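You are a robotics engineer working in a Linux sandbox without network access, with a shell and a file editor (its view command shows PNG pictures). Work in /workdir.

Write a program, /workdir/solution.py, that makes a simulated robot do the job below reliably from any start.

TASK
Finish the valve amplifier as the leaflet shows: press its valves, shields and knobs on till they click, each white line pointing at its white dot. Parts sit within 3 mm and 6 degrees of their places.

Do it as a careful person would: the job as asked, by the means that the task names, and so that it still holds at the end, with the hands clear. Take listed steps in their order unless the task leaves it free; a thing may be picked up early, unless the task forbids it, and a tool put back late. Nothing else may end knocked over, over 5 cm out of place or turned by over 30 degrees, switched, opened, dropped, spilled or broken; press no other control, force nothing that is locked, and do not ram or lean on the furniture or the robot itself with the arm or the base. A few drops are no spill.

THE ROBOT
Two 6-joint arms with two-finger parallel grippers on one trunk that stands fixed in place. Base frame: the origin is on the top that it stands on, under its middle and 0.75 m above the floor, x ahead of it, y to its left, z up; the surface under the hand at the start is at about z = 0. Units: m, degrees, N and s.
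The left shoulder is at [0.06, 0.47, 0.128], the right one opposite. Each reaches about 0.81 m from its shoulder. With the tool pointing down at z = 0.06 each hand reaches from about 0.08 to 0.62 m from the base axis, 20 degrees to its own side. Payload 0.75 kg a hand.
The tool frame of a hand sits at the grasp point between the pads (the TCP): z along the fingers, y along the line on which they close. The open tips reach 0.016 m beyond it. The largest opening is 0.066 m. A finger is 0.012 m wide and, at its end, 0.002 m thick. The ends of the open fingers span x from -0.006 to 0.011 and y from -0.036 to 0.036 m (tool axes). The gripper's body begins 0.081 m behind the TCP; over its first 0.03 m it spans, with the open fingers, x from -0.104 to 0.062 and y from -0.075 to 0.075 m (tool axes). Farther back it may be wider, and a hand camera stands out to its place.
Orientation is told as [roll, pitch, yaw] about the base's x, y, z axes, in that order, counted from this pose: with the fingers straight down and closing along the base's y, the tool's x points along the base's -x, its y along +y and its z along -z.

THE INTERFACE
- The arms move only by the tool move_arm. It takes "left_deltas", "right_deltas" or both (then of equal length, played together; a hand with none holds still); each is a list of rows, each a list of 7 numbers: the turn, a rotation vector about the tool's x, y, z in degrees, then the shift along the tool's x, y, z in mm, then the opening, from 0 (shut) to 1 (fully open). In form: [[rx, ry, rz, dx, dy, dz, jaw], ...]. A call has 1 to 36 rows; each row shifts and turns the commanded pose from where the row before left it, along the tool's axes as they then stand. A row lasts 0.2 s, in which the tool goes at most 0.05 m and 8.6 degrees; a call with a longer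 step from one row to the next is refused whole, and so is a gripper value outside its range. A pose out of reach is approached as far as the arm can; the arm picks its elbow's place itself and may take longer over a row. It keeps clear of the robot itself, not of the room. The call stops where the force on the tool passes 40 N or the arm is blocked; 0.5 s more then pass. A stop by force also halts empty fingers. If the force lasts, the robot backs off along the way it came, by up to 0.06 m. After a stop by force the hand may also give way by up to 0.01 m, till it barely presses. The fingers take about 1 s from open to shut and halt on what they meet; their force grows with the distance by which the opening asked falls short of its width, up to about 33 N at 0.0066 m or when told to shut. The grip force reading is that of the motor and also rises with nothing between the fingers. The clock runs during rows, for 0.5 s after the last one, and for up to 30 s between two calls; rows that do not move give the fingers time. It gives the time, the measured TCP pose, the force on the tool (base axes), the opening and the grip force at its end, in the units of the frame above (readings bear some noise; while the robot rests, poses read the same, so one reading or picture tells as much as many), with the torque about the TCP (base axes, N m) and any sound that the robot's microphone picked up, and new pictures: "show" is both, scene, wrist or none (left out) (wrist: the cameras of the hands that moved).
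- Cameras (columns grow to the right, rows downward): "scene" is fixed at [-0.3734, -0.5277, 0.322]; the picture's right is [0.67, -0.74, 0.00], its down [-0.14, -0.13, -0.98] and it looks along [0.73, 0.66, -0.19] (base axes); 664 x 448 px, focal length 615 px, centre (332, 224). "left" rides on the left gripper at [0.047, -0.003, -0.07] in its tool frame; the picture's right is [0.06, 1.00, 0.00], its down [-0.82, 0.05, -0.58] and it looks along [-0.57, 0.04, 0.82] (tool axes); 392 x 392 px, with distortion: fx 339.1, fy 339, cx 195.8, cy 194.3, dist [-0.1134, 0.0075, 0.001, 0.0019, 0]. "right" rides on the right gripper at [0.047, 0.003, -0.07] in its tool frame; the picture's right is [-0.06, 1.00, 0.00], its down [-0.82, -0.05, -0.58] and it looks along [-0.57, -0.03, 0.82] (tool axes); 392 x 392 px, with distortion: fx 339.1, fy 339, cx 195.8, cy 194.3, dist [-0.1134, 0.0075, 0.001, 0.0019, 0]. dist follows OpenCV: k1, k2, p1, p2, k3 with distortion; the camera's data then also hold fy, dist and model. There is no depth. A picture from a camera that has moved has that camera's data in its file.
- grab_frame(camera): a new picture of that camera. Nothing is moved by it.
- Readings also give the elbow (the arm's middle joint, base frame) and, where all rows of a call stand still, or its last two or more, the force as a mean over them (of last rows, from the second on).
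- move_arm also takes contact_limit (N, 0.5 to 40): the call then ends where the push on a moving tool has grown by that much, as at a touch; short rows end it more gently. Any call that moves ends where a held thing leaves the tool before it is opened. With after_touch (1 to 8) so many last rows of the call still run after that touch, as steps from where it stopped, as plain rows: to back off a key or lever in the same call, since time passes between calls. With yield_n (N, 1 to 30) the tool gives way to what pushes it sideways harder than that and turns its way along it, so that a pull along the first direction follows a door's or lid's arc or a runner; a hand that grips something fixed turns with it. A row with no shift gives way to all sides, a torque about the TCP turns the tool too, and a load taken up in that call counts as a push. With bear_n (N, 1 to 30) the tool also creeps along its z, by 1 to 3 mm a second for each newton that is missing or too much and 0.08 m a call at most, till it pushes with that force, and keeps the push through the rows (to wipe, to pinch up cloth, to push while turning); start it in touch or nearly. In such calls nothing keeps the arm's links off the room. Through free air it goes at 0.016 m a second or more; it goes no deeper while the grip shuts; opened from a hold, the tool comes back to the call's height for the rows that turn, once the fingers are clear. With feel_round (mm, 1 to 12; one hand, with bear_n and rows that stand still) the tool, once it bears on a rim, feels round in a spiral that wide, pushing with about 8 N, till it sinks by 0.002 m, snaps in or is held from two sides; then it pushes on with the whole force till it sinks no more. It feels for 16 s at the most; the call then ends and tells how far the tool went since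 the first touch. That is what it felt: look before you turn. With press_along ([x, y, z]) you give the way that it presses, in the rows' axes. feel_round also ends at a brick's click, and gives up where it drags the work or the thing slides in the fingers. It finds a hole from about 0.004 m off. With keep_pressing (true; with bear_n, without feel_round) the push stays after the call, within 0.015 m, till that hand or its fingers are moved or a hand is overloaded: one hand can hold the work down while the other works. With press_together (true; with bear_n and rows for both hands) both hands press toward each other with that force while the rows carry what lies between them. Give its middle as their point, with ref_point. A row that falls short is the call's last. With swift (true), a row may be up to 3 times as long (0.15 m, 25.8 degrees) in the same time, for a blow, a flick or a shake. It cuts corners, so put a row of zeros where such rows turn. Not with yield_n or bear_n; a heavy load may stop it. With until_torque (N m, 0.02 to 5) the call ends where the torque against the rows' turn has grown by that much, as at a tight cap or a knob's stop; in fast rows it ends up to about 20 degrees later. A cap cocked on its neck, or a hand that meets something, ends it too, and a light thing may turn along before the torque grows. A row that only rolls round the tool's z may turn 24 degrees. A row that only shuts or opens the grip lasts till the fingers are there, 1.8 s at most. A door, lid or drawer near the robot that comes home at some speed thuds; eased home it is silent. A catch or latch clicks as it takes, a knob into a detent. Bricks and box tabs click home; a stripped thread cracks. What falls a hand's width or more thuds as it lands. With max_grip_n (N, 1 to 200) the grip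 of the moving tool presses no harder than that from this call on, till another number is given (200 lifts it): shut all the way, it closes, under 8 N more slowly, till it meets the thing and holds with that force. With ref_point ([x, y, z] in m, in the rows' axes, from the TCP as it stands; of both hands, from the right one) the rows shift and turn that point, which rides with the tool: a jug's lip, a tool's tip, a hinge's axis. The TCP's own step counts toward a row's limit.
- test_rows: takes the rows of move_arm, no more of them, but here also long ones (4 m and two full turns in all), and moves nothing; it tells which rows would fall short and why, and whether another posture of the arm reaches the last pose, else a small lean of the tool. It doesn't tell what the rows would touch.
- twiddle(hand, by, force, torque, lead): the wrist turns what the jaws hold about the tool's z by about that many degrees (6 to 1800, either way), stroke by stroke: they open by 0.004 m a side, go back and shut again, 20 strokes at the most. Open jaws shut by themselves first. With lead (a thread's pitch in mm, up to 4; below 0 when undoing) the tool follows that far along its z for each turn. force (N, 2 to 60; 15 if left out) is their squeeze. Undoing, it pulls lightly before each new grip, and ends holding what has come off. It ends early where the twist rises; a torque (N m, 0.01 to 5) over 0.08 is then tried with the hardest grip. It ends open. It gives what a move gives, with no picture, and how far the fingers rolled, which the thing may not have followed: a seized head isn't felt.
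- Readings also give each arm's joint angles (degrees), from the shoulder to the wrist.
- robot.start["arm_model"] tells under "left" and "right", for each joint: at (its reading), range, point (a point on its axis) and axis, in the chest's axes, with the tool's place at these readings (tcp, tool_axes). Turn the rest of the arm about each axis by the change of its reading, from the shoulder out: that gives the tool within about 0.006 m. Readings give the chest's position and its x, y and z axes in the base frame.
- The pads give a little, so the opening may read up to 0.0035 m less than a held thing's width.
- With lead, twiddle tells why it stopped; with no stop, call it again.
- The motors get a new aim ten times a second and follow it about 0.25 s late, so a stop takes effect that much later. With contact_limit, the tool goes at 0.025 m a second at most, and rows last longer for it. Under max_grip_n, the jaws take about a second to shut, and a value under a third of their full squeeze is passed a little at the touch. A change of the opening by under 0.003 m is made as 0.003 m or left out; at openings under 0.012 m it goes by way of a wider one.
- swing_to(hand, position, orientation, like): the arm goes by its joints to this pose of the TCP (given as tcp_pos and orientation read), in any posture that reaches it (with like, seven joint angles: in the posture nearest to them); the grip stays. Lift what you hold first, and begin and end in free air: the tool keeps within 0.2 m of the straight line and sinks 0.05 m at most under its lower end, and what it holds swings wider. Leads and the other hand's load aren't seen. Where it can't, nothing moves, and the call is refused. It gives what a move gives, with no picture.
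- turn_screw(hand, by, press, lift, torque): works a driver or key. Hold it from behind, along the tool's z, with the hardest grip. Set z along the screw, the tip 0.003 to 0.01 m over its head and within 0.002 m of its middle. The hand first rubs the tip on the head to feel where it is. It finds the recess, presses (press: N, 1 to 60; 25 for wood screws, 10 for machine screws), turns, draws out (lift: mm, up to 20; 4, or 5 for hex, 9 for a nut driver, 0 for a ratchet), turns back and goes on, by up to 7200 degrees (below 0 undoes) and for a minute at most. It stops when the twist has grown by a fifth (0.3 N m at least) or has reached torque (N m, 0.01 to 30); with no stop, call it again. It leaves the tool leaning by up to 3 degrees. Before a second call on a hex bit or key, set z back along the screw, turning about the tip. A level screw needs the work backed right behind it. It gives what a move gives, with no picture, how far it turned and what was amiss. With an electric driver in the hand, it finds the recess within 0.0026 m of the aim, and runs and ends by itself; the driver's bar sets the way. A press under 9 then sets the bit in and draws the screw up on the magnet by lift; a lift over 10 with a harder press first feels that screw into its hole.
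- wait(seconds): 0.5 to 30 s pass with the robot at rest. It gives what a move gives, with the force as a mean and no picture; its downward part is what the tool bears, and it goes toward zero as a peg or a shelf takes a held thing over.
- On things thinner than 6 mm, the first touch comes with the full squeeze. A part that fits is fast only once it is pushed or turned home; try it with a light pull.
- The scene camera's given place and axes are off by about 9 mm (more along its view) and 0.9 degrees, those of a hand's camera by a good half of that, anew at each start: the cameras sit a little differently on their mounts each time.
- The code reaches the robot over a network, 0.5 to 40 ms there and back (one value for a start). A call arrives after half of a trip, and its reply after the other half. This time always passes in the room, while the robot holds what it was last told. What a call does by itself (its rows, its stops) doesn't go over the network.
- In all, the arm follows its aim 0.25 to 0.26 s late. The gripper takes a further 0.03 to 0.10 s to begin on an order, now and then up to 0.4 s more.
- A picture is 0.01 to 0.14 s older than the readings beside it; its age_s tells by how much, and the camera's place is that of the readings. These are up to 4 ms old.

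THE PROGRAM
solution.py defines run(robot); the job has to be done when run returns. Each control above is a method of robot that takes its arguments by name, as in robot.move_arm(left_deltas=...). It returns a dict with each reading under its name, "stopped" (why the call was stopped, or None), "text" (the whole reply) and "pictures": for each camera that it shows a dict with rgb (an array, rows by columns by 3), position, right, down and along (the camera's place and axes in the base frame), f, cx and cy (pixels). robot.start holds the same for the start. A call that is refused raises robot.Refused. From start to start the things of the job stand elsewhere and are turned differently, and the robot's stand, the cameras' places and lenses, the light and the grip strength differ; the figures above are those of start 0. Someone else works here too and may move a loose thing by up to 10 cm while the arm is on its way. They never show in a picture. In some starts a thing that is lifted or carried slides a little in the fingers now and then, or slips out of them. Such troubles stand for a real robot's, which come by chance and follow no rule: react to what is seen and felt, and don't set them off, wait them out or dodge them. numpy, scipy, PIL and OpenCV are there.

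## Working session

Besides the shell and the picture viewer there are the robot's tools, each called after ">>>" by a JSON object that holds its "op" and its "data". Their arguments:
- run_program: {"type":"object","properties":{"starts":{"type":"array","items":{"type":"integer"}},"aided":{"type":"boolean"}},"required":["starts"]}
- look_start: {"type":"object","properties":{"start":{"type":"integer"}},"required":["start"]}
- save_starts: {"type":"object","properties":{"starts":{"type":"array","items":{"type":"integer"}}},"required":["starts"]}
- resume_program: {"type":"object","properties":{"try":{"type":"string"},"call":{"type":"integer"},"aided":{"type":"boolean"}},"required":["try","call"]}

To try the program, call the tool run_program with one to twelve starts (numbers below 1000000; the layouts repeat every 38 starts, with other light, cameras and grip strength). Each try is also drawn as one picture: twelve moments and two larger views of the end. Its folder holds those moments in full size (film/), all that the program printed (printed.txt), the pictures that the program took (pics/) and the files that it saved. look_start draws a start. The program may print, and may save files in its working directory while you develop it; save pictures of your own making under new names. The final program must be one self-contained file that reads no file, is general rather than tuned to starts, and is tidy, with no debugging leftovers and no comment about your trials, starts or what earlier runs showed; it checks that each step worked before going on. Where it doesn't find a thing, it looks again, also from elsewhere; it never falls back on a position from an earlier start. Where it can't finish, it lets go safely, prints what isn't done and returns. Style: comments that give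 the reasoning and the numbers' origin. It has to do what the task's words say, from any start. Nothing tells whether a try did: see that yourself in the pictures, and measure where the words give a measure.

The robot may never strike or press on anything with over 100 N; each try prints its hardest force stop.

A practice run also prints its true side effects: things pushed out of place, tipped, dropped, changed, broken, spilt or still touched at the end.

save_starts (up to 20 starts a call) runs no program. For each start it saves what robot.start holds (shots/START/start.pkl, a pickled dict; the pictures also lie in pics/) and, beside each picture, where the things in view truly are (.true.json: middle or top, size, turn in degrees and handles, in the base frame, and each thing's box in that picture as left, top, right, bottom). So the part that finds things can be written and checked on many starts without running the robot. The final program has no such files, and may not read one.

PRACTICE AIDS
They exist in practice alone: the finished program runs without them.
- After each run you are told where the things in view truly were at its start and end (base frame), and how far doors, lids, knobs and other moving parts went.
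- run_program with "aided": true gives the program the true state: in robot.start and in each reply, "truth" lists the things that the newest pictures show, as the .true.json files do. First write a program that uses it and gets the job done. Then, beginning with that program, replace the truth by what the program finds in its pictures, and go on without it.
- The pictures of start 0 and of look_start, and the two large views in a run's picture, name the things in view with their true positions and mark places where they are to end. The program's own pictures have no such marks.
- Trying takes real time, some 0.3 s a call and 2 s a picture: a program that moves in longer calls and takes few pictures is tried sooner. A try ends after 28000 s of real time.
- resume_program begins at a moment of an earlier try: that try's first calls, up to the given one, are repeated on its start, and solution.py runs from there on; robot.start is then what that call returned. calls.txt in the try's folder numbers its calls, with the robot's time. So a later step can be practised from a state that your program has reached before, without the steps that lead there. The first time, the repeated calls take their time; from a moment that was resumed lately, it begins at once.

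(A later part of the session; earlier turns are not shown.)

>>> {"op": "run_program", "data": {"starts": [1,23], "aided": true}}

```text
start 1: the program ran to its end; ended at 509 s after 227 calls; force stops 0; side effects: none; picture: runs/022_start1/film.png
truly, at the start (base frame, m): valve amplifier middle [0.305, 0.05, 0.051], turned -90.0 degrees; short valve middle [0.218, 0.381, 0.015], turned 97.0 degrees; short valve middle [0.279, 0.187, 0.015], turned -82.0 degrees; tall valve middle [0.33, 0.296, 0.058], turned -90.0 degrees; tall valve middle [0.345, 0.18, 0.049], turned 75.0 degrees; valve shield middle [0.373, -0.128, 0.026], turned 3.0 degrees; valve shield middle [0.319, -0.218, 0.027], turned 65.0 degrees; pointer knob middle [0.232, -0.122, 0.017], turned -92.0 degrees; pointer knob middle [0.285, -0.084, 0.011], turned 177.0 degrees; pointer knob middle [0.207, -0.188, 0.017], turned -43.0 degrees; knob board middle [0.286, -0.163, 0.004], turned -92.0 degrees; valve board middle [0.295, 0.265, 0.012], turned -90.0 degrees; red plug middle [0.262, -0.291, 0.007], turned 90.0 degrees; amplifier leaflet middle [0.574, 0.167, 0.133], turned -87.0 degrees; red patch lead middle [0.391, -0.312, 0.003]; red plug middle [0.262, -0.333, 0.007], turned 90.0 degrees
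truly, at the end (base frame, m): valve amplifier middle [0.305, 0.05, 0.051], turned -90.0 degrees; short valve middle [0.218, 0.381, 0.015], turned 97.0 degrees; short valve middle [0.279, 0.187, 0.015], turned -82.0 degrees; tall valve middle [0.33, 0.296, 0.058], turned -90.0 degrees; tall valve middle [0.345, 0.18, 0.049], turned 75.0 degrees; valve shield middle [0.373, -0.128, 0.026], turned 3.0 degrees; valve shield middle [0.319, -0.218, 0.027], turned 65.0 degrees; pointer knob middle [0.232, -0.122, 0.017], turned -92.0 degrees; pointer knob middle [0.285, -0.084, 0.011], turned 177.0 degrees; pointer knob middle [0.207, -0.188, 0.017], turned -43.0 degrees; synthesizer tune knob middle [0.358, -0.496, 0.064], turned to 135.0 degrees (shut 0.0, open 270.0); synthesizer speed knob middle [0.358, -0.552, 0.064], turned to 135.0 degrees (shut 0.0, open 270.0); synthesizer decay knob middle [0.358, -0.608, 0.064], turned to 135.0 degrees (shut 0.0, open 270.0); patch synthesizer middle [0.302, -0.58, 0.029], turned -90.0 degrees; green plug middle [0.262, -0.416, 0.007], turned 90.0 degrees; orange t-shirt middle [0.385, 0.519, 0.034], its own corners (two of the hem, then the upper outer ends) [[0.464, 0.523, 0.001], [0.394, 0.511, 0.001], [0.331, 0.614, 0.001], [0.438, 0.457, 0.001]], the middle of its top edge [0.304, 0.531, 0.01], 17% lying open
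truly, parts that move: synthesizer tune knob turns from 0 (shut) to 270 (open) degrees: 135 at the start, 135 to 135 on the way, 135 at the end; synthesizer speed knob turns from 0 (shut) to 270 (open) degrees: 135 at the start, 135 to 135 on the way, 135 at the end; synthesizer decay knob turns from 0 (shut) to 270 (open) degrees: 135 at the start, 135 to 135 on the way, 135 at the end
cal 18 0.45 0.87 14
survey 19
9
no view left [0.218 0.381 0.015]
no view left [0.218 0.381 0.015]
no view left [0.218 0.381 0.015]
no view left [0.218 0.381 0.015]
no view left [0.279 0.187 0.015]
no view left [0.279 0.187 0.015]
no view left [0.279 0.187 0.015]
no view left [0.279 0.187 0.015]

start 23: the program ran to its end; ended at 580 s after 254 calls; force stops 0; side effects: none; picture: runs/022_start23/film.png
truly, at the start (base frame, m): valve amplifier middle [0.268, -0.026, 0.051], turned -89.0 degrees; short valve middle [0.21, 0.196, 0.045], turned -90.0 degrees; short valve middle [0.21, 0.134, 0.045], turned -90.0 degrees; tall valve middle [0.291, 0.288, 0.015], turned 13.0 degrees; tall valve middle [0.366, 0.159, 0.015], turned 89.0 degrees; valve shield middle [0.263, -0.223, 0.026], turned -102.0 degrees; valve shield middle [0.217, -0.277, 0.027], turned 144.0 degrees; pointer knob middle [0.162, -0.226, 0.017], turned -94.0 degrees; pointer knob middle [0.207, -0.219, 0.017], turned 34.0 degrees; pointer knob middle [0.159, -0.27, 0.017], turned 27.0 degrees; valve board middle [0.245, 0.165, 0.012], turned -90.0 degrees; amplifier leaflet middle [0.521, -0.055, 0.133], turned -99.0 degrees; knob board middle [0.214, -0.27, 0.004], turned -94.0 degrees; red plug middle [0.212, -0.391, 0.007], turned 90.0 degrees; red patch lead middle [0.341,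 -0.412, 0.003]; red plug middle [0.212, -0.433, 0.007], turned 90.0 degrees
truly, at the end (base frame, m): valve amplifier middle [0.268, -0.026, 0.051], turned -89.0 degrees; short valve middle [0.21, 0.196, 0.045], turned -90.0 degrees; short valve middle [0.21, 0.134, 0.045], turned -90.0 degrees; tall valve middle [0.291, 0.288, 0.015], turned 13.0 degrees; tall valve middle [0.366, 0.159, 0.015], turned 89.0 degrees; valve shield middle [0.263, -0.223, 0.026], turned -102.0 degrees; valve shield middle [0.217, -0.277, 0.027], turned 144.0 degrees; pointer knob middle [0.162, -0.226, 0.017], turned -94.0 degrees; pointer knob middle [0.207, -0.219, 0.017], turned 34.0 degrees; pointer knob middle [0.159, -0.27, 0.017], turned 27.0 degrees; synthesizer tune knob middle [0.308, -0.596, 0.064], turned to 135.0 degrees (shut 0.0, open 270.0); orange t-shirt middle [0.335, 0.419, 0.034], its own corners (two of the hem, then the upper outer ends) [[0.414, 0.423, 0.001], [0.344, 0.411, 0.001], [0.281, 0.514, 0.001], [0.388, 0.357, 0.001]], the middle of its top edge [0.254, 0.431, 0.01], 17% lying open; synthesizer speed knob middle [0.308, -0.652, 0.064], turned to 135.0 degrees (shut 0.0, open 270.0); red plug middle [0.212, -0.433, 0.007], turned 90.0 degrees; red plug middle [0.212, -0.391, 0.007], turned 90.0 degrees; green patch lead middle [0.341, -0.495, 0.003]
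truly, parts that move: synthesizer tune knob turns from 0 (shut) to 270 (open) degrees: 135 at the start, 135 to 135 on the way, 135 at the end; synthesizer speed knob turns from 0 (shut) to 270 (open) degrees: 135 at the start, 135 to 135 on the way, 135 at the end
cal 18 0.35 0.75 13
survey 17
9
```

```bash
cd /workdir && ls && wc -l src/*.py x_common.py e16.py
```

```text
amp1.py
ba.py
cam.py
e1.py
e10.py
e11.py
e12.py
e13.py
e14.py
e15.py
e16.py
e2.py
e3.py
e4.py
e5.py
e6.py
e7.py
e8.py
e9.py
fr.py
kfit.py
kfit2.py
kfit3.py
kin.py
lib0.py
lib1.py
mm.py
mont.py
off.py
pics
runs
sag.py
shots
show.py
side.py
solution.py
src
start0
t1.py
tab.py
v
vv.pkl
x_common.py
  272 src/a_base.py
  191 src/b_view.py
  165 src/c_world.py
   81 x_common.py
   61 e16.py
  770 total
```

```bash
cd /workdir && cat src/a_base.py
```

```text
import cv2
import numpy as np
from scipy.optimize import least_squares
from scipy.spatial.transform import Rotation

MM = 0.001
DEG = np.pi / 180
EX, EY, UP = np.eye(3)
SIDES = ("left", "right")


# --------------------------------------------------------------------------- geometry

def unit(v):
    return v / (np.linalg.norm(v, axis=-1, keepdims=True) + 1e-12)


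def turn(rotvec):
    """The rotation matrix of a rotation vector."""
    return cv2.Rodrigues(np.asarray(rotvec, float))[0]


def turn_of(matrix):
    """The rotation vector of a rotation matrix."""
    return Rotation.from_matrix(matrix).as_rotvec()


def angle_between(a, b):
    return np.arccos(np.clip(unit(a) @ unit(b), -1, 1))


def heading(angle):
    return np.array([np.cos(angle), np.sin(angle), 0.0])


def wrapped(angle):
    return (angle + np.pi) % (2 * np.pi) - np.pi


def axes_from(z, x):
    """Axes with the given z, and with x as near to the given one as it can be."""
    z = unit(np.asarray(z, float))
    x = x - z * (x @ z)
    if np.linalg.norm(x) < 1e-6:
        x = np.cross(z, [0.48, 0.6, 0.64])
    x = unit(x)
    return np.column_stack([x, np.cross(z, x), z])


class Pose:
    """A rigid placement. pose @ pose chains two, pose @ points places points."""

    def __init__(self, R=np.eye(3), p=(0, 0, 0)):
        self.R, self.p = R, np.array(p, float)

    def __matmul__(self, other):
        if isinstance(other, Pose):
            return Pose(self.R @ other.R, self.R @ other.p + self.p)
        return np.asarray(other) @ self.R.T + self.p

    def inv(self):
        return Pose(self.R.T, -self.R.T @ self.p)

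    def local(self, points):
        return (points - self.p) @ self.R

    def shifted(self, by):
        return Pose(self.R, self.p + by)

    def nudged(self, step):
        """Turned about its own origin by step[:3] and shifted by step[3:], along the outer axes."""
        return Pose(turn(step[:3]) @ self.R, self.p + step[3:])

    def toward(self, other, share):
        return self.nudged(share * np.r_[turn_of(other.R @ self.R.T), other.p - self.p])

    def gap(self, other):
        """The distance and the angle to another pose."""
        return np.linalg.norm(self.p - other.p), np.linalg.norm(turn_of(self.R.T @ other.R))


def flat_pose(x, y, yaw, z=0.0):
    return Pose(turn(UP * yaw), (x, y, z))


def yaw_of(pose):
    return np.arctan2(pose.R[1, 0], pose.R[0, 0])


# --------------------------------------------------------------------------- the arms

# Link lengths as robot.start["arm_model"] gives them.
UPPER_ARM = np.array([0.05955, 0, 0.3])
FOREARM, HAND = 0.3, 0.2
WRIST_TO_TOOL = np.array([[0, 0, 1], [0, 1, 0], [-1, 0, 0.0]])
# The joints' ranges less a margin. Past 76 degrees the waist meets the trunk; the wrist is kept
# bent one way, clear of its singular posture.
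JOINT_RANGE = np.array([[-60, 74], [-95, 67], [16, 172], [-165, 165], [14, 122], [-169, 169]]) * DEG
PARKED = np.array([0, -30, 100, 0, 105, 0]) * DEG
# How far each joint trails its command through friction, measured by coming at a pose from both sides.
JOINT_LAG = np.array([0.1, 0.55, 0.4, 0.15, 0.15, 0.1]) * DEG
# How far each joint gives under the arm's own weight, for each metre of level lever to the TCP.
JOINT_SAG = np.array([0, 1.87, 1.35, 2.15, 1.39, 0]) * DEG
JOINT_STIFFNESS = np.array([60, 265, 227, 78, 50, 10])
FULL_OPENING = 66 * MM
NO_ERRORS = np.zeros(17)


class Arm:
    """Kinematics of one arm. Joint angles are always those that the motors read; `errors` holds what
    calibration found between these and the truth: 6 joint offsets, the shoulder's shift (3) and tilt (2),
    and the turn (3) and shift (3) of the camera on its mount."""

    def __init__(self, side, start):
        self.side = side
        self.shoulder = np.add(start["chest position"], start["arm_model"][side]["point"][1])
        self.signs = np.array([-1, 1, 1, -1, 1, -1]) if side == "left" else np.ones(6)
        self.errors = NO_ERRORS
        self.opening, self.command, self.trim = FULL_OPENING, None, np.zeros(6)
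        self.nominal_mount = read_tool(start, side).inv() @ read_camera(start["pictures"][side])

    def links(self, q, errors):
        """Elbow, wrist and tool pose."""
        a = (q + errors[:6]) * self.signs
        upper = turn([*errors[9:11], 0]) @ turn(UP * a[0]) @ turn(EY * a[1])
        fore = upper @ turn(EY * (a[2] - np.pi / 2))
        R = fore @ turn(EX * a[3]) @ turn(EY * a[4]) @ turn(EX * a[5]) @ WRIST_TO_TOOL
        elbow = self.shoulder + errors[6:9] + upper @ UPPER_ARM
        wrist = elbow + fore[:, 0] * FOREARM
        return elbow, wrist, Pose(R, wrist + R[:, 2] * HAND)

    def tool(self, q):
        return self.links(q, self.errors)[2]

    def tool_as_read(self, q):
        return self.links(q, NO_ERRORS)[2]

    def jacobian(self, q):
        """How the TCP shifts (first three rows) and turns with each joint."""
        moved = [self.tool_as_read(q + 1e-4 * joint) for joint in np.eye(6)]
        here = self.tool_as_read(q)
        return np.array([np.r_[pose.p - here.p, turn_of(pose.R @ here.R.T)] for pose in moved]).T / 1e-4

    def sag(self, q):
        return JOINT_SAG * self.jacobian(q)[2]

    def wind_up(self, q, push):
        """How far the command has to lie beyond the joints for the tool to exert a force and torque."""
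        return push @ self.jacobian(q) / JOINT_STIFFNESS

    def mount(self, errors=None):
        """The camera's pose in the tool frame."""
        return self.nominal_mount.nudged((self.errors if errors is None else errors)[11:])

    def solve(self, pose, errors):
        pose = Pose(turn([*errors[9:11], 0]), self.shoulder + errors[6:9]).inv() @ pose
        wrist = pose.p - HAND * pose.R[:, 2]
        out, upper = np.hypot(*wrist[:2]), np.linalg.norm(UPPER_ARM)
        span, crank = np.hypot(out, wrist[2]), np.arctan2(UPPER_ARM[0], UPPER_ARM[2])
        rise = np.arccos(np.clip((upper ** 2 + span ** 2 - FOREARM ** 2) / (2 * upper * span), -1, 1))
        bend = np.arccos(np.clip((span ** 2 - upper ** 2 - FOREARM ** 2) / (2 * upper * FOREARM), -1, 1))
        waist, lean, elbow = np.arctan2(wrist[1], wrist[0]), np.arctan2(out, wrist[2]) - rise - crank, bend + crank
        W = (turn(UP * waist) @ turn(EY * (lean + elbow - np.pi / 2))).T @ pose.R @ WRIST_TO_TOOL.T
        a = [waist, lean, elbow, np.arctan2(W[1, 0], -W[2, 0]), np.arccos(np.clip(W[0, 0], -1, 1)),
             np.arctan2(W[0, 1], W[0, 2])]
        return wrapped(a * self.signs - errors[:6])

    def reach(self, pose, spare=0.0):
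        """The joint angles for a true tool pose, or None if they are not within range by `spare`."""
        q = self.solve(pose, self.errors)
        return q if np.all((q > JOINT_RANGE[:, 0] + spare) & (q < JOINT_RANGE[:, 1] - spare)) else None


def read_tool(reply, side):
    turned = Rotation.from_euler("xyz", reply[side + "_orientation"], degrees=True).as_matrix()
    return Pose(turned @ np.diag([-1.0, 1, -1]), reply[side + "_tcp_pos"])


def read_camera(picture):
    return Pose(axes_from(picture["along"], np.asarray(picture["right"])), picture["position"])


class Driver:
    """Sends moves to the robot and keeps its latest readings. Rows count from the commanded pose, which
    the robot doesn't report, so that is tracked here."""

    def __init__(self, robot):
        self.robot, self.reply = robot, robot.start
        self.arms = {side: Arm(side, robot.start) for side in SIDES}
        self.heard = ""
        for arm in self.arms.values():
            self.guess_command(arm, np.zeros(6))

    def joints(self, arm):
        """The TCP reading is finer than the joint readings, so it is used wherever both agree."""
        coarse = np.delete(self.reply[arm.side + "_joint angles"], 2) * DEG
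        change = wrapped(arm.solve(read_tool(self.reply, arm.side), NO_ERRORS) - coarse)
        return coarse + change if np.abs(change).max() < 1 * DEG else coarse

    def tool(self, arm):
        return arm.tool(self.joints(arm))

    def width(self, arm):
        return self.reply[arm.side + "_width"]

    def load(self, arm):
        """The force and torque that the surroundings put on the tool."""
        force = self.reply.get(arm.side + "_mean force", self.reply[arm.side + "_ft_force"])
        return np.r_[force, self.reply[arm.side + "_ft_torque"]]

    def guess_command(self, arm, load):
        q = self.joints(arm)
        arm.command = arm.tool_as_read(q + arm.sag(q) + arm.wind_up(q, -load))

    def send(self, arm, rows, **options):
        """Plays rows of (turn, shift); False if the robot stopped on the way."""
        for first in range(0, len(rows), 36):
            batch = np.array(rows[first:first + 36])
            deltas = np.c_[batch, np.full(len(batch), arm.opening / FULL_OPENING)].tolist()
            self.reply = self.robot.move_arm(**{arm.side + "_deltas": deltas}, **options)
            self.heard += str(self.reply.get("heard", ""))
            for row in batch:
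                arm.command = arm.command @ Pose(turn(row[:3] * DEG), row[3:] * MM)
            if self.reply["stopped"] or "out of reach" in self.reply["text"]:
                self.guess_command(arm, self.load(arm))
                return False
        return True

    def play(self, arm, aims, **options):
        """Commands a list of joint angles as they are, one row each where that is not too long."""
        rows = []
        poses = [arm.command] + [arm.tool_as_read(aim) for aim in aims]
        for a, b in zip(poses, poses[1:]):
            distance, angle = a.gap(b)
            count = int(max(distance / (48 * MM), angle / (8.4 * DEG))) + 1
            for k in range(count):
                step = a.toward(b, k / count).inv() @ a.toward(b, (k + 1) / count)
                rows.append(np.r_[turn_of(step.R) / DEG, step.p / MM])
        return self.send(arm, rows, **options)

    def follow(self, arm, path, stride=40 * MM, **options):
        """Moves through a list of joint angles. Each joint is led by its friction lag while it moves;
        the lead is taken back at the end, or the joint would creep on while the robot rests."""
        q = self.joints(arm)
        aims, lead = [], np.zeros(6)
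        for goal in path:
            way = goal - q
            lead = np.clip(lead + 3 * way, -JOINT_LAG, JOINT_LAG)
            distance = np.linalg.norm(arm.tool(goal).p - arm.tool(q).p)
            count = int(max(distance / stride, np.abs(way).max() / (8 * DEG))) + 1
            aims += [q + way * k / count + lead for k in range(1, count + 1)]
            q = goal
        return self.play(arm, [aim + arm.sag(aim) + arm.trim for aim in aims + [aims[-1]] * 2 + [q]], **options)

    def settle(self, arm, pose, within=0.6 * MM, tries=5):
        """Corrects the small rest by which the soft joints miss a pose."""
        q = arm.solve(pose, arm.errors)
        for _ in range(tries):
            distance, angle = self.tool(arm).gap(pose)
            if distance + 0.05 * angle < within or not self.follow(arm, [q]):
                break
            arm.trim = arm.trim + 0.3 * (q - self.joints(arm))
        return self.tool(arm).gap(pose)[0]

    def set_opening(self, arm, opening, **options):
        arm.opening = float(np.clip(opening, 0, FULL_OPENING))
        self.send(arm, np.zeros((2, 6)), **options)

    def look(self, arm):
        """A still row lets the arm come to rest and gives a picture together with its readings."""
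        self.send(arm, np.zeros((1, 6)), show="wrist")
        return View(arm, self.joints(arm), self.reply["pictures"][arm.side], self.width(arm))
```

```bash
cd /workdir && cat src/b_view.py
```

```text
# --------------------------------------------------------------------------- pictures

class View:
    """A hand camera's picture with the pose that it was taken from."""

    def __init__(self, arm, q, picture, width):
        self.arm, self.q, self.width = arm, q, width
        self.rgb = np.asarray(picture["rgb"], np.float32)
        self.size = np.array(self.rgb.shape[1::-1])
        self.focal = np.array([picture["f"], picture.get("fy", picture["f"])])
        self.centre = np.array([picture["cx"], picture["cy"]])
        self.dist = np.asarray(picture.get("dist", np.zeros(5)), float)
        self.place()

    def place(self):
        self.tool = self.arm.tool(self.q)
        self.camera = self.tool @ self.arm.mount()

    def project(self, points, camera=None):
        """Pixels of points; those behind the camera or far outside its field get (-99, -99)."""
        P = (camera or self.camera).local(points)
        depth = np.maximum(P[..., 2], 1e-4)
        x, y = P[..., 0] / depth, P[..., 1] / depth
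        k1, k2, p1, p2, k3 = self.dist
        r2 = x * x + y * y
        radial = 1 + r2 * (k1 + r2 * (k2 + r2 * k3))
        uv = np.stack([x * radial + 2 * p1 * x * y + p2 * (r2 + 2 * x * x),
                       y * radial + 2 * p2 * x * y + p1 * (r2 + 2 * y * y)], -1)
        return np.where((r2 < 1.5)[..., None], uv * self.focal + self.centre, -99.0)

    def inside(self, uv, border=2):
        return np.all((uv >= border) & (uv <= self.size - 1 - border), axis=-1)

    def pixel_size(self, point):
        return max(self.camera.local(point)[2], 0.03) / self.focal[0]


def sample(image, uv):
    """Bilinear values of an image at pixels of any array shape."""
    flat = uv.reshape(-1, 2).astype(np.float32)
    grid = np.zeros((len(flat) // 1024 + 1, 1024, 2), np.float32)
    grid.reshape(-1, 2)[:len(flat)] = flat
    values = cv2.remap(image, grid, None, cv2.INTER_LINEAR, borderMode=cv2.BORDER_REPLICATE)
    return values.reshape(-1, *image.shape[2:])[:len(flat)].reshape(uv.shape[:-1] + image.shape[2:])


def square(count, step):
    """A centred square grid of points in the plane z = 0."""
    line = (np.arange(count) - (count - 1) / 2) * step
    return np.stack([*np.meshgrid(line, line), np.zeros((count, count))], -1)


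def vertex(before, at, after):
    """Where the parabola through three equally spaced values peaks, from the middle one."""
    return np.clip((before - after) / np.minimum(2 * (before - 2 * at + after), -1e-9), -1, 1)


def aimed(arm, eye, target, roll):
    """The tool pose that puts the camera at `eye`, facing `target`, its picture's right toward `roll`."""
    return Pose(axes_from(target - eye, heading(roll)), eye) @ arm.mount().inv()


# --------------------------------------------------------------------------- the amplifier

# The amplifier's frame lies on the table under its middle: x along the sockets, from GAIN to VOLUME,
# y toward the transformers. Its measures were triangulated from hand camera pictures.
DECK, SOCKET_TOP = 50 * MM, 63.8 * MM
SOCKETS = np.array([[-75, -2], [-25, -2], [26, -2], [75, -2]]) * MM
SHAFTS = np.array([[-62, -60], [0, -60], [62, -60]]) * MM
SOCKET_DOT, SHAFT_DOT = heading(-90 * DEG), heading(-135 * DEG)
PATCH_STEP = 0.4 * MM


def drawn(half, shape):
    """A smooth-edged template of a shape(x, y), given in mm."""
    count = int(2 * half * MM / PATCH_STEP)
    x, y, _ = np.moveaxis(square(4 * count, PATCH_STEP / 4) / MM, -1, 0)
    return cv2.resize(shape(x, y).astype(np.float32), (count, count), interpolation=cv2.INTER_AREA)


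def socket_face(x, y):
    face = (np.hypot(x, y) < 15.5) & (np.hypot(x, y) > 4.2) & ~((np.abs(x) < 1.3) & (np.abs(y + 2.8) < 2.8))
    for pin in (np.arange(8) + 0.5) * 45 * DEG:
        face &= np.hypot(x - 8.7 * np.sin(pin), y - 8.7 * np.cos(pin)) > 1.4
    return face


def deck_marks():
    """(place, template) of the 4 socket faces, the 7 white dots and the 30 dial ticks."""
    dot = drawn(4.8, lambda x, y: np.hypot(x, y) < 3)
    marks = [(np.r_[xy, SOCKET_TOP], drawn(11.2, socket_face)) for xy in SOCKETS]
    marks += [(np.r_[xy, DECK] + 24 * MM * SOCKET_DOT, dot) for xy in SOCKETS]
    marks += [(np.r_[xy, DECK] + 18 * MM * SHAFT_DOT, dot) for xy in SHAFTS]
    for angle in np.arange(-45, 199, 27) * DEG:
        c, s, _ = heading(angle)
        tick = drawn(3.6, lambda x, y: (np.abs(x * c + y * s) < 2) & (np.abs(y * c - x * s) < 0.5))
        marks += [(np.r_[xy, DECK] + 16.26 * MM * heading(angle), tick) for xy in SHAFTS]
    return marks


MARKS = deck_marks()


def match_marks(view, amp, marks, reach):
    """Looks for deck marks within `reach` of where they should be. Gives their places and pixels.
    Correlation is normalised, so that glare on the deck does no harm."""
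    red = np.ascontiguousarray(view.rgb[..., 0])
    places, pixels = [], []
    for place, template in marks:
        if not view.inside(view.project(amp @ place), 5):
            continue
        grid = square(len(template) + 2 * int(reach / PATCH_STEP), PATCH_STEP)
        patch = sample(red, view.project(amp @ (place + grid)))
        blur = 0.9 * view.pixel_size(amp @ place) / PATCH_STEP
        template = cv2.GaussianBlur(template, (0, 0), blur, borderType=cv2.BORDER_REPLICATE)
        score = cv2.matchTemplate(patch, template, cv2.TM_CCOEFF_NORMED)
        row, column = np.unravel_index(score.argmax(), score.shape)
        if score.max() > 0.7 and 0 < min(row, column) and max(row, column) < len(score) - 1:
            peak = np.array([column + vertex(*score[row, column - 1:column + 2]),
                             row + vertex(*score[row - 1:row + 2, column])])
            places.append(place)
            pixels.append(view.project(amp @ (place + np.r_[(peak - (len(score) - 1) / 2) * PATCH_STEP, 0])))
    return np.reshape(places, (-1, 3)), np.reshape(pixels, (-1, 2))


def track_amp(view, amp, doubt):
    """Refines the amplifier's pose in one view, from coarse marks to fine ones. `doubt` is how far the
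    given pose may be off. Gives the pose, and the marks that agree with it."""
    step = np.zeros(6)
    spread = np.repeat([doubt / 0.25, doubt], 3)
    stages = [(22 * MM, MARKS[:4], 6), (8 * MM, MARKS[:11], 2), (3 * MM, MARKS, 0.7), (1.6 * MM, MARKS, 0.4)]
    for reach, marks, noise in stages:
        if reach > 3 * doubt and reach > 3 * MM:
            continue
        places, pixels = match_marks(view, amp.nudged(step), marks, reach)
        if len(places):
            step = least_squares(lambda s: np.r_[(view.project(amp.nudged(s) @ places) - pixels).ravel() / noise,
                                                 s / spread], step, loss="cauchy", x_scale=0.01).x
    amp = amp.nudged(step)
    good = np.linalg.norm(view.project(amp @ places) - pixels, axis=1) < 1.2
    return amp, places[good], pixels[good]


def search_amp(view):
    """Finds the amplifier anywhere in a view, by its row of four pale sockets on blue."""
    step, middle = 2 * MM, np.array([0.3, 0.05, SOCKET_TOP])
    uv = view.project(middle + square(320, step))
    colour = sample(view.rgb, uv) * view.inside(uv)[..., None]
    pale = np.log(colour[..., 0] + 20)
    guesses = []
    grid = square(100, step)
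    for yaw in np.arange(0, 360, 4) * DEG:
        x, y, _ = np.moveaxis(grid @ turn(UP * yaw), -1, 0)
        discs = np.min([np.hypot(x - sx, y - sy) for sx, sy in SOCKETS], axis=0) < 15.5 * MM
        around = (np.abs(x) < 98 * MM) & (np.abs(y) < 24 * MM) & ~discs
        score = cv2.filter2D(pale, -1, (discs / discs.sum() - around / around.sum()).astype(np.float32))
        row, column = np.unravel_index(score.argmax(), score.shape)
        guesses.append((score.max(), *(middle[:2] + (np.array([column, row]) - 159.5) * step), yaw))
    found = [track_amp(view, flat_pose(*guess[1:]), 10 * MM) for guess in sorted(guesses, reverse=True)[:6]]
    amp, places, _ = max(found, key=lambda result: len(result[1]))
    return amp if len(places) >= 14 else None


def calibrate(arms, amp, sightings):
    """Fits the arms' errors and the amplifier's place to sightings (view, amplifier's pose as the camera
    saw it). Gives the amplifier's pose and each sighting's miss."""
    # Expected sizes of the errors, from the robot's description.
    spread = np.repeat([2 * DEG, 4 * MM, 1.5 * MM, 0.3 * DEG, 0.5 * DEG, 5 * MM], [6, 2, 1, 2, 3, 3])

    def misses(x):
        errors, wanted, out = dict(zip(arms, x[3:].reshape(len(arms), -1))), flat_pose(*x[:3]), []
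        for view, seen in sightings:
            mine = errors[view.arm]
            got = view.arm.links(view.q, mine)[2] @ view.arm.mount(mine) @ seen
            # A turn counts as the shift that it makes at 0.2 m, about the distance of view.
            out.append(np.r_[turn_of(got.R @ wanted.R.T) * 0.2, got @ (UP * DECK) - wanted @ (UP * DECK)])
        return np.array(out)

    def cost(x):
        miss = misses(x).ravel() / (0.3 * MM)
        return np.r_[miss / (1 + (miss / 2) ** 2) ** 0.25, (x[3:].reshape(len(arms), -1) / spread).ravel()]

    first = np.r_[amp.p[:2], yaw_of(amp), np.ravel([arm.errors for arm in arms])]
    x = least_squares(cost, first, x_scale=0.01).x
    for arm, errors in zip(arms, x[3:].reshape(len(arms), -1)):
        arm.errors = errors
    for view, _ in sightings:
        view.place()
    return flat_pose(*x[:3]), np.linalg.norm(misses(x), axis=1)
```

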